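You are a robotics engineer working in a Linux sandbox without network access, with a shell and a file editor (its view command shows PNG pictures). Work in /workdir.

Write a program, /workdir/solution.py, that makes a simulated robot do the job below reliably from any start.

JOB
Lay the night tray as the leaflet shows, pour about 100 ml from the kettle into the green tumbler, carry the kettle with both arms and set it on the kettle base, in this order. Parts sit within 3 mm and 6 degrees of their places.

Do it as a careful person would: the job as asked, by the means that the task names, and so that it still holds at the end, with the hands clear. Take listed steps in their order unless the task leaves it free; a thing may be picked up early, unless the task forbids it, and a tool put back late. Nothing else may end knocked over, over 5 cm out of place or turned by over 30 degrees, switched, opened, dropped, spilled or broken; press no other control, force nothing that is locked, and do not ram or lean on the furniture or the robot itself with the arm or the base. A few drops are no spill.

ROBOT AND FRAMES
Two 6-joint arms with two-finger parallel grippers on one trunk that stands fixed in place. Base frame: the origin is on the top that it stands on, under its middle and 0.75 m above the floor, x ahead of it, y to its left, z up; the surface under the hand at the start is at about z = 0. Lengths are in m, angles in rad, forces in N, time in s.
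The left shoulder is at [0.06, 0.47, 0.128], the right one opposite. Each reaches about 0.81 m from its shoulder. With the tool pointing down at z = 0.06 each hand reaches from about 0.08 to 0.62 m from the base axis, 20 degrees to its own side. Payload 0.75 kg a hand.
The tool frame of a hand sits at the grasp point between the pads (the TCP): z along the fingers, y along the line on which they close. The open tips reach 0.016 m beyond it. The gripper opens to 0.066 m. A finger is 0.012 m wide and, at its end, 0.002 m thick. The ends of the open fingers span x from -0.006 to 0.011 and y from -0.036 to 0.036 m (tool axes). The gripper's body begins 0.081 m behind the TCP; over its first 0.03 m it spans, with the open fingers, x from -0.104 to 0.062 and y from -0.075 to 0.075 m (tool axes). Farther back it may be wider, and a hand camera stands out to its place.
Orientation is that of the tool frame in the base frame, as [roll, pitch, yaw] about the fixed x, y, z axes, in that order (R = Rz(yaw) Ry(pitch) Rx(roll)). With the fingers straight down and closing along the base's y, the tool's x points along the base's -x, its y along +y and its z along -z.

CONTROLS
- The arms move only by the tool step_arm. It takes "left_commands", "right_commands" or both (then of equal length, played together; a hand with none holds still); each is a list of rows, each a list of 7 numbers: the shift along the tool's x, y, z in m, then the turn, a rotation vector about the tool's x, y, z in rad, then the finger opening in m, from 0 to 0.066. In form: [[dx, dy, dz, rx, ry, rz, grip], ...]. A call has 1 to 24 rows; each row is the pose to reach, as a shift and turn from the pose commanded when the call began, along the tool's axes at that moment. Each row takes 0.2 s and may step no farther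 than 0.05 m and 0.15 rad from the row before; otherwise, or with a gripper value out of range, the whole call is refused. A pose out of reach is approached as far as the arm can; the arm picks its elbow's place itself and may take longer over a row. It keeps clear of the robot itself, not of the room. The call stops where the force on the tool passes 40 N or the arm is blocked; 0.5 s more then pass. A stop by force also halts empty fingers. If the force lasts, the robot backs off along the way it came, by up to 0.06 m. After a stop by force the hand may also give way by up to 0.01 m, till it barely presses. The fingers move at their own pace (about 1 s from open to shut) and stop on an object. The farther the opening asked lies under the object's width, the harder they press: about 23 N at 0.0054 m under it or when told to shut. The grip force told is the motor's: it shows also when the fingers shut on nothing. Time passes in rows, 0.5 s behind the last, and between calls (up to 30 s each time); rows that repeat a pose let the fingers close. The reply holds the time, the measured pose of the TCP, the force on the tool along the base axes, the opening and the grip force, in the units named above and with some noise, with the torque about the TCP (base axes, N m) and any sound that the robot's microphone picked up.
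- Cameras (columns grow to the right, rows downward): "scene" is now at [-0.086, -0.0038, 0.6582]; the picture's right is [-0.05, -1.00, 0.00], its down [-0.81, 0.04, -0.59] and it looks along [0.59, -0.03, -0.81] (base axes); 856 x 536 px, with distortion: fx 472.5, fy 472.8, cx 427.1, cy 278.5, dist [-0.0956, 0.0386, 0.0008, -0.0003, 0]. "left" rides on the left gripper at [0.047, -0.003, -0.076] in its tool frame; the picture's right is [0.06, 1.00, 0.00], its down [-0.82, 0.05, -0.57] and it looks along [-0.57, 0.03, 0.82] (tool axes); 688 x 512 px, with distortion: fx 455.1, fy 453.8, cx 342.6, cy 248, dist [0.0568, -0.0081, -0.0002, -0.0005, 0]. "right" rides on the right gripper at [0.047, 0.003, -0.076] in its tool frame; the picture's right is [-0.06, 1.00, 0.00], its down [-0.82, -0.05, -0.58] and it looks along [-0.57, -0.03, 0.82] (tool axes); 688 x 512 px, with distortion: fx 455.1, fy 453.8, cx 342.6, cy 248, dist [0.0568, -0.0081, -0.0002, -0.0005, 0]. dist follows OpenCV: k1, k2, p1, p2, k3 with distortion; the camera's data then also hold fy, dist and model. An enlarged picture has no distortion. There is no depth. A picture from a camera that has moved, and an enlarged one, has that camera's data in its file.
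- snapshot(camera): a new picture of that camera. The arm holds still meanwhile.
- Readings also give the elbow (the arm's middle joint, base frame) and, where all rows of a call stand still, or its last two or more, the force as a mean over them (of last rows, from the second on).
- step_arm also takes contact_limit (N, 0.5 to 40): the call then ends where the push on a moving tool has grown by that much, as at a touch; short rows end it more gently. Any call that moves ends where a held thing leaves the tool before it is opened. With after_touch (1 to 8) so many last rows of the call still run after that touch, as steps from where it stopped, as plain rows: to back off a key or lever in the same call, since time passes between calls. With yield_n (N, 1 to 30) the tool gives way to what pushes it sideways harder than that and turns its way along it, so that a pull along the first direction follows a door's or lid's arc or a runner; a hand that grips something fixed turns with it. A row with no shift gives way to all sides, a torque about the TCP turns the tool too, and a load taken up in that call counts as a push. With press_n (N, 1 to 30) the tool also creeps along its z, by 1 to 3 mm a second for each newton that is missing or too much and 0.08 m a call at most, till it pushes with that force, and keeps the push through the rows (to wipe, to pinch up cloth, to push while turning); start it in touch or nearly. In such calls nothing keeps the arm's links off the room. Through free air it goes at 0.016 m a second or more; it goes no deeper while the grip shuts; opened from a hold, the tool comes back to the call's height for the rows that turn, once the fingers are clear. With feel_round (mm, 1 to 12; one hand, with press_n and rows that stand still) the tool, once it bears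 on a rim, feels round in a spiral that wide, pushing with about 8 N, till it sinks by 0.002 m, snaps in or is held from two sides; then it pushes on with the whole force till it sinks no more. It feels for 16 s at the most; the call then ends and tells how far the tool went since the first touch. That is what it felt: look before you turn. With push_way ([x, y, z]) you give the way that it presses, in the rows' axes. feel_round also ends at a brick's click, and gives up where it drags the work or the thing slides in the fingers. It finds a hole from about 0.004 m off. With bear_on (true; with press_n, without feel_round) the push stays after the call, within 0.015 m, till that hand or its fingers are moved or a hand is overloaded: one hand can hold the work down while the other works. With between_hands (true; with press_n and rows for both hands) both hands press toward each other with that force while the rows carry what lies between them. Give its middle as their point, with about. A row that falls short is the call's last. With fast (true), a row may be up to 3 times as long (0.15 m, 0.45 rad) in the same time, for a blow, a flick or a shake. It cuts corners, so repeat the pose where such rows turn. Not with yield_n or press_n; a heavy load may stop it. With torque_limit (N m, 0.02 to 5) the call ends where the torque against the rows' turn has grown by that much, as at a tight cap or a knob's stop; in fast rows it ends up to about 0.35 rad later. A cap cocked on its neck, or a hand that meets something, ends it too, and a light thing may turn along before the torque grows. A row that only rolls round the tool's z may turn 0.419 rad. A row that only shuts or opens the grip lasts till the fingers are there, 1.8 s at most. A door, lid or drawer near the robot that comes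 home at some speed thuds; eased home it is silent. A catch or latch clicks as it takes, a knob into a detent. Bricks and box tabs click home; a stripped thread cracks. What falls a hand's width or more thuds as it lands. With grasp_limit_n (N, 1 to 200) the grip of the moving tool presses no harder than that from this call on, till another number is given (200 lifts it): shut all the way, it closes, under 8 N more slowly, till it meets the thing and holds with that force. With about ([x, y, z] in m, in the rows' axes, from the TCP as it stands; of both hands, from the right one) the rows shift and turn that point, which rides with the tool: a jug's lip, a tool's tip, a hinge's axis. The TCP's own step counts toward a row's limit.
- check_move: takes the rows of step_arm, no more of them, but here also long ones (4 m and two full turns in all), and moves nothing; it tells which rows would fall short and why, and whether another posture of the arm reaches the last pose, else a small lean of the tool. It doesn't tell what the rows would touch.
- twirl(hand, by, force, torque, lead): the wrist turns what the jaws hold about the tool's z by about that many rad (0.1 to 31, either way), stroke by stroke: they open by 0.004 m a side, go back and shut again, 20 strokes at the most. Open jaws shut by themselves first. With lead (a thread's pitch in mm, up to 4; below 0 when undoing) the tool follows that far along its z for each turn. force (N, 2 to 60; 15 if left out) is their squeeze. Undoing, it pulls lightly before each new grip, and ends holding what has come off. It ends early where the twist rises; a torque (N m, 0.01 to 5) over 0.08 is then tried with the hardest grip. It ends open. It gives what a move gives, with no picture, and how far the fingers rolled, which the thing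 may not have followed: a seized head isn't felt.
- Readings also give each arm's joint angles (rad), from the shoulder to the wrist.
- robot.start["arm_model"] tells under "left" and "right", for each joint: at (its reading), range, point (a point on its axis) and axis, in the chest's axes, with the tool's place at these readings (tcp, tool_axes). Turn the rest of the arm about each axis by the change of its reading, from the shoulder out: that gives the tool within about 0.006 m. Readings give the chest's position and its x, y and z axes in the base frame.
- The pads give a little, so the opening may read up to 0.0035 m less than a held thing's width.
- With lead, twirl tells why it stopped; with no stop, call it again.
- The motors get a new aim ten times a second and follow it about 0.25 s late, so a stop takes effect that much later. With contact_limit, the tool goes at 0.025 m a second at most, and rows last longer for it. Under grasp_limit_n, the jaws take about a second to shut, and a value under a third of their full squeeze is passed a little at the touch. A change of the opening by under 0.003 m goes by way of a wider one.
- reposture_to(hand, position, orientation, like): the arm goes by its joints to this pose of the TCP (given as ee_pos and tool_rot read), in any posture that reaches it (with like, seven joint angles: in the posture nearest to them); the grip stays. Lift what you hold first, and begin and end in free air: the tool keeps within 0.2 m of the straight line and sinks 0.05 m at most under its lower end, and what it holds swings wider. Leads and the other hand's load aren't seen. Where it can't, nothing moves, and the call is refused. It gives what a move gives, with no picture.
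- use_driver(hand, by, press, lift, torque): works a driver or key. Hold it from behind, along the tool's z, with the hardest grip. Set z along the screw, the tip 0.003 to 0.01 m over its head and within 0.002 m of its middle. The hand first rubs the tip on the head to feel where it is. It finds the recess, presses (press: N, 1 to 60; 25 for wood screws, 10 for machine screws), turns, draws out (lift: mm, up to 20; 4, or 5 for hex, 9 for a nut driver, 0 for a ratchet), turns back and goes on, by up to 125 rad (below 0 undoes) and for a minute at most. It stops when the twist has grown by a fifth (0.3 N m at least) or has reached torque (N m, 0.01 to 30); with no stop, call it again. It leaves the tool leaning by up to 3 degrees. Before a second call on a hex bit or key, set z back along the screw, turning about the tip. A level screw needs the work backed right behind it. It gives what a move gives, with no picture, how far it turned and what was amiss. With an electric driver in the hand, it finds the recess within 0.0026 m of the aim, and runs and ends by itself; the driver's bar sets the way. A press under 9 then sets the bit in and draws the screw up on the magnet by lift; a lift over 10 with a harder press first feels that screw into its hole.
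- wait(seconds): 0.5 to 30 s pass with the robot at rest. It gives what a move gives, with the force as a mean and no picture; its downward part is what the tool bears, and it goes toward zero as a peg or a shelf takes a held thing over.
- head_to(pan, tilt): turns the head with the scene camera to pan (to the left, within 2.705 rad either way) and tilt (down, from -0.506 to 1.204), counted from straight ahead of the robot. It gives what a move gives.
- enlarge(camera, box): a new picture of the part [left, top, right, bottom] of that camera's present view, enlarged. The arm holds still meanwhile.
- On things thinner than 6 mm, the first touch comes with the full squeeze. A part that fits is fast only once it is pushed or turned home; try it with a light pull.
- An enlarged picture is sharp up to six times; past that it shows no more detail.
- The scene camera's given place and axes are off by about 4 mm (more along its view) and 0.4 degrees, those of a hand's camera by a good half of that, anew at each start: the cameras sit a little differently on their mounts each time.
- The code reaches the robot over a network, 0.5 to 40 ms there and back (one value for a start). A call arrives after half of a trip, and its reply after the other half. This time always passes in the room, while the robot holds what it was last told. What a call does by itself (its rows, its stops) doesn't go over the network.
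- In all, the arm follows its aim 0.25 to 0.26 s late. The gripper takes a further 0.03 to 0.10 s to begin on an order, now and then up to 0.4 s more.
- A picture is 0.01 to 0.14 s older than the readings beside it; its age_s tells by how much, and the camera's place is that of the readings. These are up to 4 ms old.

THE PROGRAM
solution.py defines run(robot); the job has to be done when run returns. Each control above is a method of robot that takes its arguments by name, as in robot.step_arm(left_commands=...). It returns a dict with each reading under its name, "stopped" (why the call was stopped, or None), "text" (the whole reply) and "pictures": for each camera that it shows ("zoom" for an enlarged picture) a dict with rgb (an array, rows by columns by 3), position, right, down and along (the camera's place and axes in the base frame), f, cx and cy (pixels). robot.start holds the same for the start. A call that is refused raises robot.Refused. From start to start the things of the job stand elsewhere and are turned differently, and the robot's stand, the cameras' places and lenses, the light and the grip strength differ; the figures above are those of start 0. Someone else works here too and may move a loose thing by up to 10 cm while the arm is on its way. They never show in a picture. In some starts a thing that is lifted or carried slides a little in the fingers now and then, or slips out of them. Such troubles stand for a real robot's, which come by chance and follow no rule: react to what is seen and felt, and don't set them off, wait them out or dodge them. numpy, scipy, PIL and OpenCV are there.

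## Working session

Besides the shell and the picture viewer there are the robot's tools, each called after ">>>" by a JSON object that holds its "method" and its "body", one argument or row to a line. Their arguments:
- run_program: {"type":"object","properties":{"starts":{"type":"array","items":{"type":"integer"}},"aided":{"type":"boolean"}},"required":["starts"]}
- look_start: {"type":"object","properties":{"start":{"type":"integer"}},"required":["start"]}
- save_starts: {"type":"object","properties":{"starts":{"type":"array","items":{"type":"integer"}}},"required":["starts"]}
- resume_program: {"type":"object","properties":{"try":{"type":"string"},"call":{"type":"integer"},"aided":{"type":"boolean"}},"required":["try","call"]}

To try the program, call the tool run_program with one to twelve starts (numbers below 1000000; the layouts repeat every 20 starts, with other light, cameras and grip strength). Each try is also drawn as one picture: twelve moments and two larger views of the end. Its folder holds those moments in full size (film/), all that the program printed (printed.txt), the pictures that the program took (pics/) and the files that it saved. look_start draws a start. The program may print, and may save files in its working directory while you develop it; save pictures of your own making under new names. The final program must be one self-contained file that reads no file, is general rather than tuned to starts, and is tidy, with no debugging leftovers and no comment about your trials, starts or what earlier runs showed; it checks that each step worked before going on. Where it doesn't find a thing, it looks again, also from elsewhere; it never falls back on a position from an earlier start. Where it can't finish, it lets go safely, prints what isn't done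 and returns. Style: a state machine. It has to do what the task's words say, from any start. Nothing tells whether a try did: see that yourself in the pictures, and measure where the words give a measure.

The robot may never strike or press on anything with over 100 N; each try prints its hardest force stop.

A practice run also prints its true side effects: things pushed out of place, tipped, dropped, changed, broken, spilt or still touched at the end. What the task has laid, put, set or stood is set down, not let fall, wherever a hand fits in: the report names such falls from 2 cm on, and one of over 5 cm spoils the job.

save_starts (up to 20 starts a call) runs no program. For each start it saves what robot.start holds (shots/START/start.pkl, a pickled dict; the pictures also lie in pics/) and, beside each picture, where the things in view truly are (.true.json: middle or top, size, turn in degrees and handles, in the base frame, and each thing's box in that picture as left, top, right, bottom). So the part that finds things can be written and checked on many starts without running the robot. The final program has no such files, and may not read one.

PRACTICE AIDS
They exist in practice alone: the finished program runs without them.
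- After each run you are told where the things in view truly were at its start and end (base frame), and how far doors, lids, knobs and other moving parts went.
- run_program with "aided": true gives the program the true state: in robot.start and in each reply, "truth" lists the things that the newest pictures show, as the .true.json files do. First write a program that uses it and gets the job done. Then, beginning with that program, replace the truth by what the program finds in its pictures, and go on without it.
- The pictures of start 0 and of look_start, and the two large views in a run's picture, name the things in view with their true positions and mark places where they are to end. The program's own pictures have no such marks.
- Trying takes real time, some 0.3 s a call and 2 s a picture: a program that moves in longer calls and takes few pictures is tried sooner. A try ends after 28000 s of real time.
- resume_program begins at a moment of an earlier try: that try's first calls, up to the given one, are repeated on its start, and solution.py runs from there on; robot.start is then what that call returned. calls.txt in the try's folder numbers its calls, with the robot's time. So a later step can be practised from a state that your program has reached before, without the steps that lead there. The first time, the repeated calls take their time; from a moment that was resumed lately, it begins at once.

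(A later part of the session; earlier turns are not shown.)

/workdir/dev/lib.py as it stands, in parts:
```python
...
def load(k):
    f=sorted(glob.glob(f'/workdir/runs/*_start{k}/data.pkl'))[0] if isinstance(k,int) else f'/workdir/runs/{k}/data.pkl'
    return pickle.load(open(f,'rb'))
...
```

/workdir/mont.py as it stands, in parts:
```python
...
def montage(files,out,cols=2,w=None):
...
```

```bash
cd /workdir; cat src/z_job.py; cat dev/old_kettle.py
```

```text
# ---------------------------------------------------------------------------------- the job

class State(enum.Enum):
    """Each state is carried out by the method of Job that has its name."""
    BEGIN = enum.auto()
    LOOK = enum.auto()
    CALIBRATE = enum.auto()
    CHOOSE = enum.auto()
    REACH = enum.auto()
    GRASP = enum.auto()
    LIFT = enum.auto()
    CARRY = enum.auto()
    ALIGN = enum.auto()
    INSERT = enum.auto()
    RELEASE = enum.auto()
    RECOVER = enum.auto()
    GIVE_UP = enum.auto()
    DONE = enum.auto()


MOST_VISITS = 6
SEATED_FIT = 0.34
CARD_LEEWAY = 0.0018


class Job:
    """The state machine: every state checks its own result and names the state that follows."""

    def __init__(self, robot):
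        self.rig = Rig(robot)
        self.things = make_things()
        self.leaflet, self.board, self.tray, self.kettle, *self.parts = self.things
        self.holder, self.card, self.tumbler = self.parts[0], self.parts[1], self.parts[4]
        self.eyes, self.planner = Eyes(self.rig, self.things), Planner(self.rig, self.things)
        self.view = self.part = self.move = self.hold = None
        self.laid, self.on_tray = [], []
        self.state = State.BEGIN

    def run(self):
        visits = collections.Counter()
        while self.state is not State.DONE:
            visits[self.state, len(self.laid)] += 1
            if visits[self.state, len(self.laid)] > MOST_VISITS:
                self.state = State.GIVE_UP
            try:
                self.state = getattr(self, self.state.name.lower())()
            except (Trouble, self.rig.robot.Refused) as trouble:
                print(f"{self.state.name.lower()}: {trouble}")
                self.state = State.DONE if self.state is State.GIVE_UP else State.RECOVER

    # ------------------------------------------------------------------ shared steps

    def travel(self, arm, goal):
        if np.abs(goal - arm.aim).max() > 0.01:
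            for q in self.planner.route(arm, goal, self.part if self.hold is not None else None):
                self.rig.swing({arm: q})
        self.follow_hand()

    def park(self):
        for arm in self.rig.arms:
            self.travel(arm, parked(arm))

    def follow_hand(self):
        if self.hold is not None:
            self.part.pose = self.move.arm.tool() @ inverse(self.hold)

    def seat(self, part):
        return self.tray.pose @ part.place

    def seek(self, thing):
        """Finds a thing from the head, or else from the hands; gives the view that it was measured in."""
        found = self.eyes.find(thing, self.view) or self.eyes.find(thing, self.eyes.overview())
        for arm, (side, pitch) in itertools.product(self.rig.arms, ((0.15, 0), (0.15, 30), (0.38, 10))):
            if not found and self.hold is None:
                self.travel(arm, hand_down(arm, 0.27, side, 0.34, pitch))
                found = self.eyes.find(thing, self.eyes.overview(arm))
                self.park()
        if not found:
            raise Trouble(f"the {thing.name} is nowhere to be seen")
        return found.views[0]

    def seek_tray(self):
        before = self.tray.pose
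        try:
            view = self.seek(self.tray)
        finally:
            self.tray.pose = before if self.tray.pose is None else self.tray.pose
        for part in self.laid:
            part.pose = self.seat(part)
        return view

    def check_seats(self, view):
        """Strikes off the laid parts that do not sit right; gives those that the view has shown."""
        shown = []
        for part in list(self.laid):
            found = self.eyes.match_seated(part, self.seat(part), view)
            is_hidden = found.seen < 4 * part.shape.size or part is self.holder and self.card in self.laid
            if is_hidden or found.quality > SEATED_FIT:
                shown.append(part)
            if part is self.card and found.quality > SEATED_FIT:
                part.pose = found.pose
            if part not in shown or abs(placed(inverse(self.seat(part)), origin(part.pose))[0]) > CARD_LEEWAY:
                self.laid.remove(part)
        return shown

    def two_views(self, radius):
        """Pictures of the held part from its hand and from the head."""
        from_hand = self.eyes.look(self.move.arm)
        self.follow_hand()
        from_head = self.eyes.zoom(self.view, self.part.middle(), radius)
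        from_head.slack = 0.002
        return [from_hand, from_head]

    def check_hold(self, views):
        """Measures how the part lies in the hand; says whether it was seen there."""
        if not self.feels_part():
            raise Trouble(f"the {self.part.name} is not in the hand")
        arm, found = self.move.arm, self.eyes.match_held(self.part, self.move.arm, views)
        if found.quality > GOOD_FIT:
            self.part.pose, self.hold = found.pose, inverse(found.pose) @ arm.tool()
        return found.quality > GOOD_FIT

    def feels_part(self):
        width = self.part.width(self.move.grasp)
        return max(width - 0.007, 0.0003) < self.move.arm.width < width + 0.004

    # ------------------------------------------------------------------ looking round

    def begin(self):
        for arm in self.rig.arms:
            self.rig.reposture(arm, parked(arm))
        self.rig.take(self.rig.robot.head_to(pan=0.0, tilt=0.95))
        self.view = self.eyes.overview()
        self.seek(self.tray)
        self.eyes.level_head(self.tray, self.view)
        return State.LOOK

    def look(self):
        """Makes sure of where everything is, and of which parts sit in their places."""
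        self.park()
        self.view = self.eyes.overview()
        self.on_tray = self.check_seats(self.seek_tray())
        for thing in self.things:
            if thing is self.card and thing.pose is None:
                thing.pose = self.board.pose @ RACK
            if thing not in [self.tray, *self.on_tray] and not self.eyes.confirm(thing, self.view):
                self.seek(thing)
        return State.CHOOSE if all(arm.is_calibrated for arm in self.rig.arms) else State.CALIBRATE

    def calibrate(self):
        """Learns where an arm truly is from pictures of the tray."""
        arm = next(arm for arm in self.rig.arms if not arm.is_calibrated)
        middle, sightings, miss = self.tray.middle(), [], 1.0
        for q in viewpoints(arm, self.planner, middle):
            self.travel(arm, q)
            self.rig.wait(0.5)
            view = self.eyes.look(arm)
            found = self.eyes.match_from_afar(self.tray, view)
            if found.quality > GOOD_FIT + 0.1:
                sightings.append((arm.q, self.tray.pose @ inverse(found.pose) @ view.pose, found.information))
                miss = fit_errors(arm, sightings, middle)
        arm.is_calibrated = len(sightings) > 3 and miss < 0.003
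        if not arm.is_calibrated:
            arm.errors = np.zeros(18)
        return State.LOOK

    # ------------------------------------------------------------------ laying the tray

    def choose(self):
        """Plans the move of the next part, or of one that is in its way."""
        waiting = [part for part in self.parts if part not in self.laid]
        if not waiting:
            return State.DONE
        part = waiting[0]
        if part not in self.on_tray:
            self.seek(part)
        self.part, self.move = self.planner.next_move(part, self.seat(part), waiting[1:])
        if not self.move:
            raise Trouble(f"no way to take the {part.name}")
        self.part.pose = self.move.start
        return State.REACH

    def reach(self):
        """Brings the open hand before the part, and measures the part from there."""
        arm, part = self.move.arm, self.part
        hover = part.pose @ self.move.grasp @ self.move.roll @ shift(-BACK_OFF * Z)
        arm.grip = part.opening(self.move.grasp)
        self.travel(arm, arm.solve(hover)[0])
        for _ in range(3):
            found = self.eyes.match_before_hand(part, self.eyes.look(arm), self.view)
            if found.quality < GOOD_FIT or not is_near(found.pose, self.move.start, 0.018, 12 * DEG):
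                return State.LOOK
            part.pose = found.pose
            hover = part.pose @ self.move.grasp @ self.move.roll @ shift(-BACK_OFF * Z)
            if is_near(arm.tool(), hover, 0.006, 4 * DEG):
                break
            self.rig.slide(arm, hover)
        self.rig.settle(arm, hover @ shift(0.012 * Z), -0.012 * hover[:3, 2], 0.002)
        return State.GRASP

    def grasp(self):
        """Puts the fingers round the part, makes sure that it still is there, and closes them."""
        arm, part = self.move.arm, self.part
        tool = part.pose @ self.move.grasp @ self.move.roll
        self.rig.settle(arm, tool, -0.01 * tool[:3, 2], 0.0015)
        found = self.eyes.match(part, part.pose, [self.eyes.look(arm)], (0.002, 0.03))
        if found.quality < 0.8 * GOOD_FIT:
            raise Trouble(f"the {part.name} is no longer between the fingers")
        self.rig.set_grip([arm], 0.0)
        if not self.feels_part():
            raise Trouble(f"the fingers missed the {part.name}")
        self.hold = self.move.grasp @ shift(origin(inverse(found.pose @ self.move.grasp) @ arm.tool()) * [1, 0, 1])
        return State.LIFT

    def lift(self):
        arm = self.move.arm
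        self.rig.slide(arm, shift(LIFT * Z) @ arm.tool(arm.aim), 0.008)
        self.check_hold(self.two_views(self.part.shape.size + 0.03))
        return State.CARRY

    def carry(self):
        """Takes the part to above where it goes, as it now lies in the hand."""
        arm, part = self.move.arm, self.part
        next_up = part is next(other for other in self.parts if other not in self.laid)
        move = self.planner.move(part, self.seat(part) if next_up else None, (arm, self.hold))
        if not move:
            raise Trouble(f"no way to set the {part.name} down")
        self.move = move
        self.travel(arm, arm.solve(shift((LIFT + 0.005) * Z) @ move.goal @ self.hold)[0])
        return State.ALIGN

    def way_down(self, goal):
        if self.move.is_final:
            return self.part.way_in(goal)
        return [shift(rise * MM * Z) @ goal for rise in (12, -3)]

    def measure_goal(self, views):
        """Where the part has to go, as this hand's camera sees it; None if the tray has been moved."""
        if not self.move.is_final:
            return self.move.goal
        found = self.eyes.match(self.tray, self.tray.pose, views, ([0.004, 0.004, 0.0015], [0.004, 0.004, 0.03]),
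                                (0.006, 0.003, 0.002, 0.001))
        if found.quality < GOOD_FIT:
            return None
        found.anchor_views()
        return found.pose @ inverse(self.tray.pose) @ self.move.goal

    def align(self):
        """Measures part and tray in the same pictures, until the part hangs right over its place."""
        arm = self.move.arm
        self.goal = self.move.goal
        for attempt in range(4):
            hover = self.way_down(self.goal)[0] @ self.hold
            self.rig.slide(arm, shift(0.012 * Z) @ hover)
            views = self.two_views(0.1)
            self.goal = self.measure_goal(views)
            if self.goal is None:
                self.rig.slide(arm, shift(0.02 * Z) @ hover)
                self.travel(arm, parked(arm))
                self.view = self.eyes.overview()
                self.seek_tray()
                return State.CARRY
            self.check_hold(views)
            if is_near(self.way_down(self.goal)[0] @ self.hold, hover, 0.004, 3 * DEG):
                break
        return State.INSERT

    def insert(self):
        """Lowers the part into its place, and checks that it went home."""
        arm = self.move.arm
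        hover, *way = [pose @ self.hold for pose in self.way_down(self.goal)]
        self.rig.settle(arm, hover, 0.01 * Z)
        if self.part is self.card:  # nothing guides it along the slot
            self.rig.settle(arm, way[-1], 0.01 * Z, 0.001)
        else:
            for tool in way:
                self.rig.slide(arm, tool, 0.003)
        is_home = origin(arm.tool())[2] < origin(self.goal @ self.hold)[2] + 0.0035
        views = self.two_views(0.1)
        goal = self.measure_goal(views)
        if self.check_hold(views) and goal is not None:
            is_home = abs(self.part.pose[2, 3] - goal[2, 3]) < 0.004 and (is_home or is_near(self.part.pose, goal))
        if is_home:
            return State.RELEASE
        self.rig.slide(arm, shift(0.025 * Z) @ arm.tool(arm.aim), 0.006)
        return State.ALIGN

    def release(self):
        arm, part = self.move.arm, self.part
        self.rig.set_grip([arm], part.opening(self.move.grasp))
        self.hold = None
        if self.move.is_final:
            self.laid.append(part)
        self.rig.slide(arm, arm.tool(arm.aim) @ shift(-BACK_OFF * Z), 0.008)
        return State.LOOK

    # ------------------------------------------------------------------ when something went wrong

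    def recover(self):
        """Gets the hand into free air; goes on with what it still holds, or looks anew."""
        if self.view is None or self.tray.pose is None:
            return State.BEGIN
        if self.move:
            arm = self.move.arm
            self.rig.wait(0.5)
            if self.hold is not None and self.feels_part():
                self.check_hold(self.two_views(self.part.shape.size + 0.03))
            else:
                self.hold = None
                self.rig.set_grip([arm], self.part.opening(self.move.grasp))
            if origin(arm.tool())[2] < 0.16:
                away = LIFT * Z if self.hold is not None else -BACK_OFF * arm.tool()[:3, 2]
                self.rig.slide(arm, shift(away) @ arm.tool(), 0.008)
            self.rig.reposture(arm, arm.aim)
        self.follow_hand()
        return State.LOOK if self.hold is None else State.CARRY

    def give_up(self):
        print("Not done:", ", ".join(f"laying the {part.name}" for part in self.parts if part not in self.laid))
        return State.DONE


def run(robot):
    Job(robot).run()

# ---------------------------------------------------------------------------------- carrying the kettle

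# The kettle's frame lies on the table under its axis when it stands on its base; x points to the handle.
KETTLE_WALL = np.array([(78, 20), (76, 60), (70.5, 100), (63, 140), (54, 175), (51, 189)]) * MM
SPOUT = mm(-77, 0, 179)
KETTLE_MIDDLE = mm(3, 0, 80)
KETTLE_WEIGHT = 10.5
KETTLE_BODY = [drum(78, 15, 85), drum(73, 85, 130), drum(65, 130, 170), drum(55, 170, 201),
               block(30, 30, 150, 185, x=-63)]
KETTLE_HANDLE = [block(75, 40, 165, 205, x=85), block(30, 36, 30, 180, x=118)]
KETTLE_POINTS = np.vstack([circle(20) * np.interp(z, *KETTLE_WALL.T[::-1]) + z * Z for z in np.linspace(0.015, 0.189, 10)]
                          + [SPOUT, mm(-66, 0, 162), mm(0, 0, 201), mm(133, 0, 135), mm(122, 0, 60)])
# Places on the handle for each hand: the point, and the way the handle runs there.
HANDLE_PLACES = {"left": [(mm(68, 0, 188), X)],
                 "right": [(mm(119, 0, 105), unit(mm(-14, 0, -99))), (mm(114, 0, 80), unit(mm(-27, 0, -96)))]}
FIRST_TILT, LAST_TILT = 20 * DEG, 72 * DEG


class Grip:
    """One hand's hold on the handle. The pads let the handle pivot, so the hand need not tilt all the way."""

    def __init__(self, place, swing, pitch, flipped, pivot):
        point, along = place
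        across = turned(spin(along, swing), Y)
        self.pose = frame(point, np.cross(across, along), across) @ spin(Y, pitch) @ spin(Z, math.pi * flipped)
        self.pivot = pivot * (-1 if flipped else 1)

    def at(self, tilt):
        return self.pose @ spin(Y, self.pivot * np.minimum(tilt, 45 * DEG))


class Pour:
    """The kettle's way from its base to a tumbler, and the two grips that can follow it."""

    def __init__(self, rig, rest, rim, solids):
        self.rest, self.rim, self.solids = rest, rim, solids
        plans = [self.plan(rig, turn * DEG) for turn in range(-15, 61, 15)]
        cost, self.turn, self.heights, self.grips = min(plans, key=lambda plan: plan[0])
        if not np.isfinite(cost):
            raise Trouble("no way to pour with both hands")

    def pose(self, tilt):
        """The kettle with its spout over the tumbler."""
        facing = spin(Z, self.turn) @ turning(self.rest)
        height = np.interp(tilt, *self.heights)
        spout = self.rim + turned(facing, 0.008 * X) + height[..., None] * Z
        return shift(spout) @ facing @ spin(Y, -tilt) @ shift(-SPOUT)

    def approach(self):
        """Poses from the base to the start of the pour, with their tilts."""
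        lifted, last = shift(0.03 * Z) @ self.rest, self.pose(np.array(FIRST_TILT))
        poses = between(lifted @ shift(KETTLE_MIDDLE), last @ shift(KETTLE_MIDDLE), 12) @ shift(-KETTLE_MIDDLE)
        share = np.arange(1, 13) / 12
        poses[:, 2, 3] += 0.055 * np.sin(math.pi * share)
        poses = np.concatenate([[self.rest, lifted], poses])
        return poses, lean(poses)

    def plan(self, rig, turn):
        tilts = np.linspace(FIRST_TILT, LAST_TILT, 14)
        self.turn, lowest = turn, np.full(len(tilts), 0.25)
        for height in np.arange(0.2, 0.02, -0.005):
            self.heights = tilts, np.full(len(tilts), height)
            points = placed(self.pose(tilts), KETTLE_POINTS)
            free = (clearance(points, self.solids) > 0.016) & (points[..., 2].min(-1) > 0.03)
            lowest[free] = height
        self.heights = tilts, np.maximum.accumulate(lowest[::-1])[::-1]
        poses, first_tilts = self.approach()
        if clearance(placed(poses[1:], KETTLE_POINTS), self.solids).min() < 0.012:
            return (np.inf,) + 3 * (None,)
        poses, tilts = np.concatenate([poses, self.pose(tilts)]), np.r_[first_tilts, tilts]
        costs, grips = zip(*(self.best_grip(arm, poses, tilts) for arm in rig.arms))
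        return sum(costs) + 30 * self.heights[1][6:].mean() + 0.3 * abs(turn), turn, self.heights, dict(zip(rig.arms, grips))

    def best_grip(self, arm, poses, tilts):
        if arm.side == "left":
            choices = itertools.product([0], range(-40, 11, 10), [0, 0.4, 0.8])
        else:
            choices = itertools.product(range(-30, 31, 10), range(-50, 1, 10), [0.4, 0.7, 1, 1.3])
        best = np.inf, None
        for (swing, pitch, pivot), place, flipped in itertools.product(choices, HANDLE_PLACES[arm.side], (0, 1)):
            grip = Grip(place, swing * DEG, pitch * DEG, flipped, pivot)
            held = grip.at(tilts)
            q, room = arm.solve(poses @ held)
            cost = 0.6 * pivot + (swing / 30) ** 2 + 0.08 / (room.min() + 0.03) + 3 * place[0][2]
            if room.min() < 0 or cost > best[0] or np.abs(np.diff(q, axis=0)).max() > 0.6:
                continue
            points, radii = arm.body(q, 0.05)
            gap = min(clearance(points, self.solids + TRUNK[:2], radii).min(), (points[..., 2] - radii).min())
            own = placed(held, np.vstack([fingers(0.045).reshape(-1, 3), HAND_POINTS]))
            if gap < 0.012 or clearance(own, KETTLE_BODY).min() < 0.002 or clearance(
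                    placed(held, HAND_POINTS), KETTLE_HANDLE).min() < 0.012:
                continue
            best = min(best, (cost + 0.02 / gap, grip), key=lambda pair: pair[0])
        return best


class Carrier:
    """Moves the kettle with both hands, and keeps the soft arms from sagging under it."""

    def __init__(self, rig, grips):
        self.rig, self.grips = rig, grips
        self.points = np.array([origin(grips[arm].pose) for arm in rig.arms])
        self.offsets = np.zeros((2, 3))
        self.kettle = self.tilt = None
        self.share = 0.0

    def postures(self, kettle, tilt, share):
        """Joint readings for both arms; also sets the load each one bears."""
        upper, lower = placed(kettle, self.points)
        span, weight = lower - upper, -share * KETTLE_WEIGHT * Z
        on_lower = np.cross(np.cross(placed(kettle, KETTLE_MIDDLE) - upper, weight), span) / (span @ span)
        on_lower += 0.5 * (weight @ span) / (span @ span) * span
        self.rig.left.load, self.rig.right.load = weight - on_lower, on_lower
        return [arm.solve(shift(offset) @ kettle @ self.grips[arm].at(tilt))[0]
                for arm, offset in zip(self.rig.arms, self.offsets)]

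    def move(self, kettle, tilt, share=1.0, step=0.01, gain=0.6):
        """Goes to a pose, bearing this share of the weight, and learns from where the hands come to rest."""
        travel = norm(placed(kettle, KETTLE_POINTS) - placed(self.kettle, KETTLE_POINTS)).max()
        count = 1 + int(travel / step)
        middle = shift(KETTLE_MIDDLE)
        poses = between(self.kettle @ middle, kettle @ middle, count) @ inverse(middle)
        postures = [self.postures(pose, t, share) for pose, t in zip(poses, np.linspace(self.tilt, tilt, count + 1)[1:])]
        self.rig.play(dict(zip(self.rig.arms, zip(*postures))))
        self.kettle, self.tilt, self.share = kettle, tilt, share
        misses = self.misses()
        self.offsets += gain * misses
        return norm(misses).max()

    def misses(self):
        """How far each hand is from its place, without the part that only stretches the handle."""
        wanted = placed(self.kettle, self.points)
        misses = wanted - [origin(arm.tool()) for arm in self.rig.arms]
        along = unit(wanted[1] - wanted[0])
        return misses - np.outer([-0.5, 0.5], along * ((misses[1] - misses[0]) @ along))

    def felt(self):
        """The kettle's pose as the hands tell it."""
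        wanted = placed(self.kettle, self.points)
        hands = wanted - self.misses()
        swing = np.cross(unit(wanted[1] - wanted[0]), unit(hands[1] - hands[0]))
        return shift(hands.mean(0)) @ spin(swing) @ shift(-wanted.mean(0)) @ self.kettle
```

```bash
cd /workdir; cat dev/e5.py dev/e6.py dev/u8.py dev/rl.py dev/t8.py; cat dev/trace.py
```

```text
K9=shift([.4835,.285,0])@spin(Z,-93*DEG);TR9=shift([.26,.16,0])@spin(Z,-90*DEG)
L9=shift([.512,-.275,0])@spin(Z,-math.pi/2)
SOL9=[block(250,120,0,15).at(TR9),block(45,45,0,62).at(shift([.464,.047,0])@spin(Z,31*DEG)),drum(20,0,45).at(shift([.157,.08,0])),
      block(420,60,0,282,0,30).at(L9@shift(mm(0,-96,0))@spin(X,-20*DEG)),drum(40,0,100).at(shift([.405,.444,0]))]
KS9=[s.at(K9) for s in KETTLE_BODY+KETTLE_HANDLE]
def safe(rig,goals,sol):
    for a,q in goals.items():
        p,r=a.body(a.aim+np.linspace(0,1,30)[:,None]*(q-a.aim),a.grip);c=clearance(p,sol,r).min();print('gap',a.side,round(c,3))
        assert c>.005
    rig.swing(goals)
def run(robot):
    rig=Rig(robot);g=Log(rig);load_cal(rig)
    try:
        for a in rig.arms: rig.reposture(a,park(a))
        rig.take(robot.head_to(pan=0,tilt=.95));g.scene=g.snap('scene','all')
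        tray=TR9;a=rig.left
        def transfer(name,P,G,Q,low):
            T=P@G;up=shift(.08*Z)
            safe(rig,{a:a.solve(up@T)[0]},SOL9+KS9);print('swing',err(a,up@T));g.note('swing')
            settle(rig,g,a,T@shift(-.06*Z),2);g.snap('left','hover')
            rig.slide(a,T,.008);print('down',err(a,T));g.note('down');g.snap('left','around')
            rig.set_grip([a],0);print('grip',a.width,a.squeeze,err(a,T));g.snap('left','held');G=inverse(P)@a.tool();print(g.thing(name))
            rig.slide(a,shift(.01*Z)@T,.005);print('up10',err(a,shift(.01*Z)@T));g.note('up')
            rig.slide(a,up@T);print('up',err(a,up@T));g.note('up');g.snap('left','lifted');print(g.thing(name))
            d=turned(Q,unit(low));edge=placed(Q,low)
            tip=about(edge,spin(np.cross(Z,d),7*DEG))@Q
            safe(rig,{a:a.solve(shift(.07*Z)@Q@G)[0]},SOL9+KS9);print('swing',err(a,shift(.07*Z)@Q@G))
            A=shift(.016*Z-.003*d)@tip@G
            settle(rig,g,a,A,4);g.snap('left','over');g.zoom(origin(Q)+.05*Z,.16,'over')
            for tag,B in(('dip',shift(.0075*Z-.003*d)@tip@G),('side',shift(.0075*Z+.001*d)@tip@G),('right',shift(.004*Z+.0005*d)@Q@G),('seat',shift(-.002*Z)@Q@G)):
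                rig.slide(a,B,.003);print(tag,err(a,B),rig.reply['left_contact_force']);g.note(tag);g.zoom(origin(Q)+.05*Z,.16,tag)
            g.snap('left','seat');print(g.thing(name),g.thing('bamboo night tray'))
            rig.slide(a,Q@G,.003);rig.set_grip([a],OPEN);rig.slide(a,Q@G@shift(-.07*Z));print('away',err(a,Q@G@shift(-.07*Z)));g.zoom(origin(Q)+.05*Z,.16,'done');print(g.thing(name),g.thing('bamboo night tray'))
        P=shift([.304,-.026,.008])@spin(Z,-75*DEG);G=frame(.088*Z,turned(spin(Y,-8*DEG),-Z),Y)
        transfer('green tumbler',P,G,shift(placed(tray,mm(-75,0,5)))@spin(Z,-80*DEG),mm(26.5,0,0))
        rig.slide(a,shift(.06*Z)@a.tool())
        safe(rig,{a:park(a)},SOL9+KS9);g.snap('scene','all')
        for a in rig.arms: rig.reposture(a,park(a))
        kettle(robot,rig,g)
    finally: g.save()
def kettle(robot,rig,g):
    rim=placed(TR9,mm(-75,0,115));sol=SOL9+[drum(29,-110,0).at(shift(rim))]
    p=Pour(rig,K9,rim,sol);print(p.turn/DEG,p.heights[1]*1e3)
    for a in rig.arms:
        T=K9@p.grips[a].at(0);B=T@shift(-.05*Z);q=a.solve(B)[0]
        safe(rig,{a:a.solve(shift([-.03,0,.05] if a.side=='left' else [-.06,-.02,.12])@B)[0]},sol+KS9)
        safe(rig,{a:q},sol+KS9);settle(rig,g,a,B,1);settle(rig,g,a,T,1)
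    rig.set_grip(rig.arms,0);print([(a.width,a.squeeze) for a in rig.arms])
    c=Carrier(rig,p.grips);c.kettle,c.tilt=K9,0.;c.points=np.array([placed(inverse(K9),origin(a.tool())) for a in rig.arms])
    for a,pt in zip(rig.arms,c.points):p.grips[a].pose[:3,3]=pt
    def step(T,t,tag,share=1.,**kw):
        c.move(T,t,share,**kw);F=c.felt();g.note(tag,want=T,felt=F)
        print(tag,'t%.1f'%rig.reply['clock'],'tilt %.1f felt %.1f'%(t/DEG,lean(F)/DEG),'miss',(c.misses()*1e3).round(0).ravel(),'off',(c.offsets*1e3).round(0).ravel(),rig.reply['text'].split('head pan')[1][25:].replace('\n',' '))
    for z,s in((.002,.4),(.006,.8),(.012,1),(.02,1)):step(shift(z*Z)@K9,0.,'lift',s,gain=.4)
    poses,tilts=p.approach()
    for T,t in list(zip(poses,tilts))[1::2]:step(T,t,'carry')
    g.zoom([.3,.17,.2],.4,'k');print(g.thing('kettle'))
    first=None
    for th in np.arange(22,73,2.):
        step(p.pose(np.array(th*DEG)),th*DEG,'tilt');g.zoom(rim-[0,0,.02],.22,'t%d'%th,1)
        t=g.thing('green tumbler');print('      ',[(k['tilt'],k['yaw']) for k in g.thing('kettle')],t if th==22 or t!=last else '');last=t
        im=cv2.GaussianBlur(g.shots[-1]['pic']['rgb'],(0,0),2).astype(float)
        if 'sound' in rig.reply['text'] or 'hear' in rig.reply['text'] or any(k not in('name','centre','size','yaw','tilt','foot_top_z','box') for o in t for k in o):
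            first=first or th
        if first and th>=first+2:break
    for k in range(6):rig.wait(1);g.zoom(rim-[0,0,.02],.22,'w',1);print(g.thing('green tumbler'),rig.reply['text'].split('head pan')[1][25:])
    for t in (th-10,30,20):step(p.pose(np.array(t*DEG)),t*DEG,'back')
    g.zoom(rim-[0,0,.055],.14,'after',1)
    for T,t in list(zip(poses,tilts))[::-2]:step(T,t,'home')
    for z,s in((.015,1),(.015,1),(.006,1),(0,.8),(-.002,.3),(0,0)):step(shift(z*Z)@K9,0.,'down',s,gain=.6*(z>.005))
    rig.set_grip(rig.arms,OPEN)
    for a in rig.arms:a.load*=0;rig.slide(a,a.tool()@shift(-.05*Z))
    g.zoom([.4,.22,.1],.4,'k');print(g.thing('kettle'))

K9=shift([.4835,.285,0])@spin(Z,-93*DEG);TR9=shift([.26,.16,0])@spin(Z,-90*DEG)
L9=shift([.512,-.275,0])@spin(Z,-math.pi/2)
SOL9=[block(250,120,0,15).at(TR9),block(45,45,0,62).at(shift([.464,.047,0])@spin(Z,31*DEG)),drum(20,0,45).at(shift([.157,.08,0])),
      block(420,60,0,282,0,30).at(L9@shift(mm(0,-96,0))@spin(X,-20*DEG)),drum(40,0,100).at(shift([.405,.444,0]))]
KS9=[s.at(K9) for s in KETTLE_BODY+KETTLE_HANDLE]
def safe(rig,goals,sol):
    for a,q in goals.items():
        p,r=a.body(a.aim+np.linspace(0,1,30)[:,None]*(q-a.aim),a.grip);c=clearance(p,sol,r).min();print('gap',a.side,round(c,3))
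        assert c>.005
    rig.swing(goals)

def run(robot):
    D=pickle.load(open('/workdir/runs/009_start9/data.pkl','rb'));L=D['log'][-1]
    robot.start=dict(L['r']);rig=Rig(robot);g=Log(rig);load_cal(rig);g.scene=D['shots'][0]['pic']
    rim=placed(TR9,mm(-75,0,115));sol=SOL9+[drum(29,-110,0).at(shift(rim))]
    p=Pour(rig,K9,rim,sol)
    for a in rig.arms:
        d=L['arms'][a.side];a.told,a.aim,a.way,a.trim,a.grip=d['told'],d['aim'],d['way'],d['trim'],0.
    c=Carrier(rig,p.grips);c.kettle,c.tilt=L['want'],72*DEG
    c.points=np.array([placed(inverse(L['felt']),origin(a.tool())) for a in rig.arms])
    for a,pt in zip(rig.arms,c.points):p.grips[a].pose[:3,3]=pt
    c.offsets=np.array([origin(a.tool(a.aim)) for a in rig.arms])-placed(c.kettle,c.points)
    Grip.at=lambda s,t:s.pose@spin(Y,s.pivot*(np.minimum(t,45*DEG)+1.5*np.maximum(t-72*DEG,0)))
    def step(T,t,tag,share=1.,**kw):
        c.move(T,t,share,**kw);F=c.felt();g.note(tag,want=T,felt=F)
        print(tag,'t%.1f'%rig.reply['clock'],'tilt %.1f felt %.1f'%(t/DEG,lean(F)/DEG),'miss',(c.misses()*1e3).round(0).ravel(),'off',(c.offsets*1e3).round(0).ravel(),[round(float(a.solve(a.tool(a.aim))[1]),2) for a in rig.arms],rig.reply['text'].split('head pan')[1][22:].replace('\n',' '))
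    try:
        for th in np.arange(73,87,1.):
            step(p.pose(np.array(th*DEG)),th*DEG,'tilt');rig.wait(1);g.zoom(rim-[0,0,.04],.14,'t%d'%th,1)
            print('      ',[(k['tilt'],k['yaw']) for k in g.thing('kettle')],rig.reply['text'].split('head pan')[1][22:])
        for th in np.arange(85,60,-3.):step(p.pose(np.array(th*DEG)),th*DEG,'back',step=.004)
        g.zoom(rim-[0,0,.04],.14,'after',1)
    finally:g.save()
from lib import *
D=load('010_start9');print([(i,s['tag'],s['cam']) for i,s in enumerate(D['shots'])])
print([o for o in D['shots'][-1]['truth'] if 'tumbler' in o['name'] or o['name']=='kettle'])
S=[s for s in D['shots'] if s['cam']=='scene' and s['pic']['f']>1500]
ref=cv2.GaussianBlur(S[0]['pic']['rgb'].astype(np.float32),(0,0),2);ims=[];ds=[]
for s in S[::max(1,len(S)//7)][:8]:
    a=s['pic']['rgb'].astype(np.float32);d=np.log(cv2.GaussianBlur(a,(0,0),2)+4)-np.log(ref+4)
    ims.append(np.clip(a[:,250:620,::-1]*2.2,0,255).astype(np.uint8));ds.append(np.clip(128+300*d[:,250:620,::-1],0,255).astype(np.uint8));cv2.putText(ims[-1],str(s['tag']),(5,30),0,1,(0,255,255),2)
montage(ims+ds,'v/a.png',len(ims),230)
# run library: load dumped fits/states of a traced run
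exec(open("/workdir/dev/lib.py").read())
__name__='__main__'
exec(open('/workdir/dev/trace.py').read())
def R(run):return glob.glob(f'/workdir/runs/{run}*')[0]
def get(run,pat):
    f=sorted(glob.glob(f'{R(run)}/st/{pat}*'))[0];o=undump(f)
    fresh={t.name:t for t in make_things()}
    for t in (o[0].things if isinstance(o[0],Eyes) else o[1].things):t.__dict__.update({k:v for k,v in fresh[t.name].__dict__.items() if k!='pose'})
    return o
def calls(run):return pickle.load(open(R(run)+'/calls.pkl','rb'))
def view_at(run,k,job):
    C={c[0]:c for c in calls(run)}
    js=[j for j in glob.glob(R(run)+'/pics/*.json') if not j.endswith('true.json') and not j.split('/')[-1].startswith('000')];js.sort(key=lambda j:int(j.split('/')[-1].split('_')[0]))
    p=json.load(open(js[[c for c in sorted(C) if C[c][1] in('snapshot','enlarge')].index(k)]));p['rgb']=cv2.imread(f'{R(run)}/vw/{k:04d}.png')[:,:,::-1];v=View(p);v.pose=v.pose@job.eyes.scene_error;return v
def last_tray_zoom(run,n):return max(c[0] for c in calls(run) if c[0]<=n and c[1]=='snapshot' and c[2]['camera']=='scene')+1
# planner on the 20 layouts, with true poses
from lib import *
from t3 import NAMES
FOUND=pickle.load(open('dev/t3.pkl','rb'))
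def world(k):
    rig=Rig(Fake(k));things=make_things()
    for a in rig.arms:a.q=a.aim=parked(a)
    T=truth(k)
    for t in things:
        if k+20 in FOUND:t.pose=FOUND[k+20][t.name];continue
        K=np.array(T['kettle base']['centre'])*[1,1,0];n=NAMES[t.name]
        if t.name=='kettle':t.pose=shift(K)@spin(Z,-93*DEG)
        elif t.name=='leaflet':t.pose=shift(K+[.029,-.56,0])@spin(Z,-90*DEG)
        elif t.name=='board':t.pose=shift(K+[-.218,-.42,0])@spin(Z,-90*DEG)
        else:t.pose=flat(T[n],T[n]['foot_top_z'][0])
    return rig,things
if __name__=='__main__':
  for k in [int(a) for a in sys.argv[1:]] or range(20):
    rig,things=world(k);P=Planner(rig,things);tray=things[2];line=str(k);t0=time.time()
    for a in rig.arms:
        try:line+=f' v{len(viewpoints(a,P,tray.middle()))}'
        except Trouble as e:line+=str(e)
    for part in things[4:]:
        line+=' |'+part.name[:4]
        wanted=part
        for step in range(6):
            part,m=P.next_move(wanted,tray.pose@wanted.place,things[things.index(wanted)+1:])
            if part is not wanted:line+=' ['+part.name[:3]+']'
            if not m:line+=' NONE';part.pose=tray.pose@part.place;break
            a=m.arm;part.pose=m.start;T0=m.start@m.grasp@m.roll;T1=m.goal@m.grasp
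            try:
                n=[];a.width=OPEN
                n=[len(P.route(a,a.solve(T0@shift(-BACK_OFF*Z))[0]))]
                a.q=a.aim=a.solve(shift(LIFT*Z)@T0)[0];part.pose=shift(LIFT*Z)@part.pose;a.width=part.width(m.grasp)
                n.append(len(P.route(a,a.solve(shift(.045*Z)@T1)[0],part)));part.pose=m.goal;a.width=part.opening(m.grasp)
                a.q=a.aim=a.solve(T1@shift(-BACK_OFF*Z))[0];n.append(len(P.route(a,parked(a))))
            except Trouble as e:n.append('X')
            part.pose=m.goal;a.q=a.aim=parked(a)
            line+=f" {a.side[0]}{m.cost:.1f}({180-lean(T0)/DEG:.0f}{'R' if m.roll[1,1]<.999 else ''},{180-lean(T1)/DEG:.0f}{'L' if lean(m.goal)>1 else ''};{''.join(map(str,n))})"
            if m.is_final:break
    print(line,round(time.time()-t0),flush=True)


# ======== development wrapper (not part of the final program)
import pickle, time, traceback, os, io, sys
np.set_printoptions(precision=1, suppress=True, linewidth=200)
RESUME = None
class Proxy:
    def __init__(s, robot): s.robot, s.n, s.start, s.Refused, s.clock, s.truth, s.calls = robot, 0, robot.start, robot.Refused, 0, None, []
    def __getattr__(s, name):
        def call(**kw):
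            s.n += 1
            try: r = getattr(s.robot, name)(**kw)
            except s.robot.Refused as e:
                note(f'   REFUSED {name} {e}'); raise
            s.clock = r.get('clock', s.clock); s.truth = r.get('truth', s.truth)
            s.calls.append((s.n, name, kw, {k: v for k, v in r.items() if k != 'pictures'},
                            {a.side: dict(aim=a.aim.copy(), trim=a.trim.copy(), way=a.way.copy(), load=a.load.copy(), told=a.told.copy()) for a in TR['job'].rig.arms} if 'job' in TR else None))
            if r.get('stopped'): note(f"   STOP {r['stopped']}")
            if r.get('sound') or 'thud' in r.get('text', ''): note('   SOUND ' + str(r.get('sound') or r['text'][-200:]))
            return r
        return call
TR = {}
def note(*a):
    with open('trace.txt', 'a') as f: print(f"{TR['px'].n:4d}", *a, file=f)
class Pk(pickle.Pickler):
    def persistent_id(s, o):
        if isinstance(o, Proxy): return ('robot',)
        if isinstance(o, type) and globals().get(o.__name__) is o and o.__module__ == Job.__module__: return ('class', o.__name__)
        if isinstance(o, Shape): return ('class', next(k for k, v in globals().items() if v is o))
        if isinstance(o, View):
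            return ('view', o.file, {k: v for k, v in o.__dict__.items() if k not in ('rgb', 'blurs', 'hidden', 'robot')}, np.packbits(o.hidden), np.packbits(o.robot))
        if isinstance(o, dict) and 'pictures' in o: return ('dict', {k: v for k, v in o.items() if k != 'pictures'})
class Unpk(pickle.Unpickler):
    robot = None
    def persistent_load(s, p):
        if p[0] == 'robot': return s.robot
        if p[0] == 'class': return globals()[p[1]]
        if p[0] == 'dict': return p[1]
        v = View.__new__(View); v.__dict__.update(p[2]); v.blurs = {}
        v.rgb = cv2.imread(p[1])[:, :, ::-1].astype(np.float32); h, w = v.rgb.shape[:2]
        v.hidden, v.robot = (np.unpackbits(m)[:h * w].reshape(h, w).copy() for m in p[3:])
        return v
def dump(o, name):
    os.makedirs('st', exist_ok=True)
    with open(f'st/{name}.pkl', 'wb') as f: Pk(f).dump(o)
def undump(path, robot=None):
    u = Unpk(open(path, 'rb')); u.robot = robot; return u.load()
def overlay(tag, thing, found, views):
    os.makedirs('ov', exist_ok=True); ims = []
    for k, view in enumerate(views):
        im = np.clip(view.rgb[:, :, ::-1] * min(2.5, 130 / view.rgb.mean()), 0, 255).astype(np.uint8).copy()
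        im[view.hidden > 0] = im[view.hidden > 0] * 0.75 + np.uint8([40, 0, 40])
        for u in view.outline(thing.shape, shift(found.state[6 + 3 * k:9 + 3 * k]) @ found.pose)[1]:
            if abs(u).max() < 1e4: cv2.circle(im, (int(u[0] * 16), int(u[1] * 16)), 20, (0, 255, 0), -1, cv2.LINE_AA, 4)
        ims.append(im[:512])
    im = np.hstack(ims); cv2.putText(im, f"{TR['px'].n} {tag} {thing.name} q{found.quality:.2f}", (4, 26), 0, .9, (0, 255, 255), 2)
    cv2.imwrite(f"ov/{TR['px'].n:04d}_{tag}_{thing.name.split()[-1]}.jpg", im)
def off(a, b):
    w = untwist(inverse(a) @ b); return f'{w[:3] * 1e3}mm {w[3:] / DEG}deg'
def install():
    look = Eyes.look
    def look2(s, arm=None, box=None):
        v = look(s, arm, box)
        os.makedirs('vw', exist_ok=True); v.file = os.path.abspath(f"vw/{TR['px'].n:04d}.png")
        cv2.imwrite(v.file, v.rgb[:, :, ::-1].astype(np.uint8), [cv2.IMWRITE_PNG_COMPRESSION, 1]); v.truth = TR['px'].truth; return v
    Eyes.look = look2
    depth = [0]
    def spy(name, get):
        f = getattr(Eyes, name)
        def g(s, thing, *a, **k):
            before = thing.pose; top = not depth[0]
            if top and name != 'confirm': dump((s, thing, a, k), f"f{TR['px'].n:04d}_{name}_{thing.name.split()[-1]}")
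            depth[0] += 1
            try: m = f(s, thing, *a, **k)
            finally: depth[0] -= 1
            if name == 'match': TR['q'] = m.quality
            if top and name == 'confirm':
                if not m and before is not None: note(f'   not confirmed: {thing.name} q{TR["q"]:.2f}')
            elif top:
                note(f"   {name} {thing.name} q{m.quality:.2f} w{m.worth:.2f} seen{m.seen * 1e3:.0f}", off(before, m.pose) if before is not None else (placed(m.pose, thing.shape.middle) * 1e3, f'lean{lean(m.pose) / DEG:.0f}'))
                overlay(name, thing, m, m.views)
            return m
        setattr(Eyes, name, g)
    for name in ('match', 'match_near', 'measure', 'match_from_afar', 'match_before_hand', 'match_held', 'confirm'):
        if name == 'match_near':
            def quiet(s, *a, f=Eyes.match_near, **k):
                depth[0] += 1
                try: return f(s, *a, **k)
                finally: depth[0] -= 1
            Eyes.match_near = quiet
        else: spy(name, None)
    settle = Rig.settle
    def settle2(s, arm, tool, *a, **k):
        n = TR['px'].n; r = settle(s, arm, tool, *a, **k); note(f"   settle {TR['px'].n - n} calls", (origin(arm.tool()) - origin(tool)) * 1e3, untwist(arm.tool() @ inverse(tool))[3:] / DEG); return r
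    Rig.settle = settle2
    grip = Rig.set_grip
    def grip2(s, arms, *a, **k):
        r = grip(s, arms, *a, **k); note('   grip', a, [f"{x.width * 1e3:.1f} {s.reply[x.side + '_gripper_force']}N" for x in arms]); return r
    Rig.set_grip = grip2
    move = Planner.move
    def move2(s, part, *a, **k):
        m = move(s, part, *a, **k)
        note(f'   plan {part.name}', m and f"{m.arm.side} cost{m.cost:.1f} final{int(m.is_final)} lean{180 - lean(m.start @ m.grasp) / DEG:.0f}>{180 - lean(m.goal @ m.grasp) / DEG:.0f} h{m.grasp[2, 3] * 1e3:.0f} roll{untwist(m.roll)[3] / DEG:.0f} from{origin(m.start) * 1e3} to{origin(m.goal) * 1e3}"); return m
    Planner.move = move2
    for state in State:
        if state is State.DONE: continue
        def wrapped(s, f=getattr(Job, state.name.lower()), state=state):
            px = TR['px']; dump((state.name, s), f's{px.n:04d}_{state.name.lower()}')
            note(f"{state.name} {s.part.name if s.part else ''} clock{px.clock:.0f} real{time.time() - TR['t0']:.0f} cpu{time.process_time():.0f}")
            try: return f(s)
            except Trouble as e:
                note('   TROUBLE', e); raise
        setattr(Job, state.name.lower(), wrapped)
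def run(robot):
    TR.update(px=Proxy(robot), t0=time.time()); install(); px = TR['px']
    try:
        if RESUME:
            name, job = undump(RESUME, px); px.n = int(os.path.basename(RESUME)[1:5]); job.state = State[name]
            if 'patch' in globals(): patch(job)
        else: job = Job(px)
        TR['job'] = job
        job.run()
    except Exception:
        note(traceback.format_exc()); print(traceback.format_exc()[-700:])
    finally:
        pickle.dump(px.calls, open('calls.pkl', 'wb')); note(f"END clock{px.clock:.0f} real{time.time() - TR['t0']:.0f} cpu{time.process_time():.0f}")
```

```bash
cd /workdir; cat dev/lib.py; cat > dev/u9.py <<'E'
from lib import *
D=load('010_start9');print([(i,s['tag']) for i,s in enumerate(D['shots'])])
S=[s for s in D['shots'] if s['cam']=='scene' and s['pic']['f']>1500]
f=lambda s:np.log(cv2.GaussianBlur(s['pic']['rgb'].astype(np.float32),(0,0),2)+4)
ref=f(S[0]);ims=[];ds=[];es=[]
for s in S[:9]:
    a=s['pic']['rgb'].astype(np.float32);d=f(s)-ref
    ims.append(np.clip(a[:,280:600,::-1]*2.2,0,255).astype(np.uint8))
    g=lambda x:np.repeat(np.clip(128+500*x[:,280:600,None],0,255).astype(np.uint8),3,2)
    ds.append(g(d[...,2]-d[...,1]));es.append(g(d[...,0]-d[...,1]));cv2.putText(ims[-1],str(s['tag']),(5,30),0,1,(0,255,255),2)
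montage(ims+ds+es,'v/a.png',len(ims),200)
E
python dev/u9.py
```

```text
import glob,pickle,json,time,sys
for f in sorted(glob.glob('/workdir/src/*.py')): exec(compile(open(f).read(),f,'exec'))
np.set_printoptions(precision=4,suppress=True,linewidth=170)
class Fake:
    def __init__(s,k): s.start=pickle.load(open(f'/workdir/shots/{k}/start.pkl','rb'))
def truth(k):
    th={}
    for f in glob.glob(f'/workdir/shots/{k}/pics/*.true.json'):
        for o in json.load(open(f))['things']: th.setdefault(o['name'],o)
    return th
def flat(o,z=0): return shift([o['centre'][0],o['centre'][1],z])@spin(Z,o['yaw']*DEG)
def load(k):
    f=sorted(glob.glob(f'/workdir/runs/*_start{k}/data.pkl'))[0] if isinstance(k,int) else f'/workdir/runs/{k}/data.pkl'
    return pickle.load(open(f,'rb'))
ZOOMED=[20,21,22,23,24,25,26,27,28,30,31,32,33,35,36,37,39]
sys.path.insert(0,'/workdir');from mont import montage
def draw(view,shape,pose,im=None,col=(0,255,0),gain=1.6,sc=1):
    if im is None:
        im=np.clip(view.rgb[:,:,::-1]*gain,0,255).astype(np.uint8).copy();im[view.hidden>0]=im[view.hidden>0]//2+np.uint8([50,0,50])
        if sc!=1:im=cv2.resize(im,None,fx=sc,fy=sc,interpolation=cv2.INTER_CUBIC)
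    for u in (view.outline(shape,pose)[1]+.5)*sc-.5:
        if abs(u).max()<1e4:cv2.circle(im,(int(u[0]*16),int(u[1]*16)),20,col,-1,cv2.LINE_AA,4)
    return im
def around(view,im,P,size,out=240,text=''):
    c=view.project(np.asarray(P));r=max(8,int(size/view.grain(np.asarray(P))));c=np.clip(c,0,np.array(im.shape[1::-1])-1)
    o=cv2.resize(cv2.getRectSubPix(im,(r,r),tuple(map(float,c))),(out,out),interpolation=cv2.INTER_AREA);cv2.putText(o,text,(2,14),0,.45,(0,255,255),1);return o
[(0, 't73'), (1, 't74'), (2, 't75'), (3, 't76'), (4, 't77'), (5, 't78'), (6, 't79'), (7, 't80'), (8, 't81'), (9, 't82'), (10, 't83'), (11, 't84'), (12, 't85'), (13, 't86')]
```

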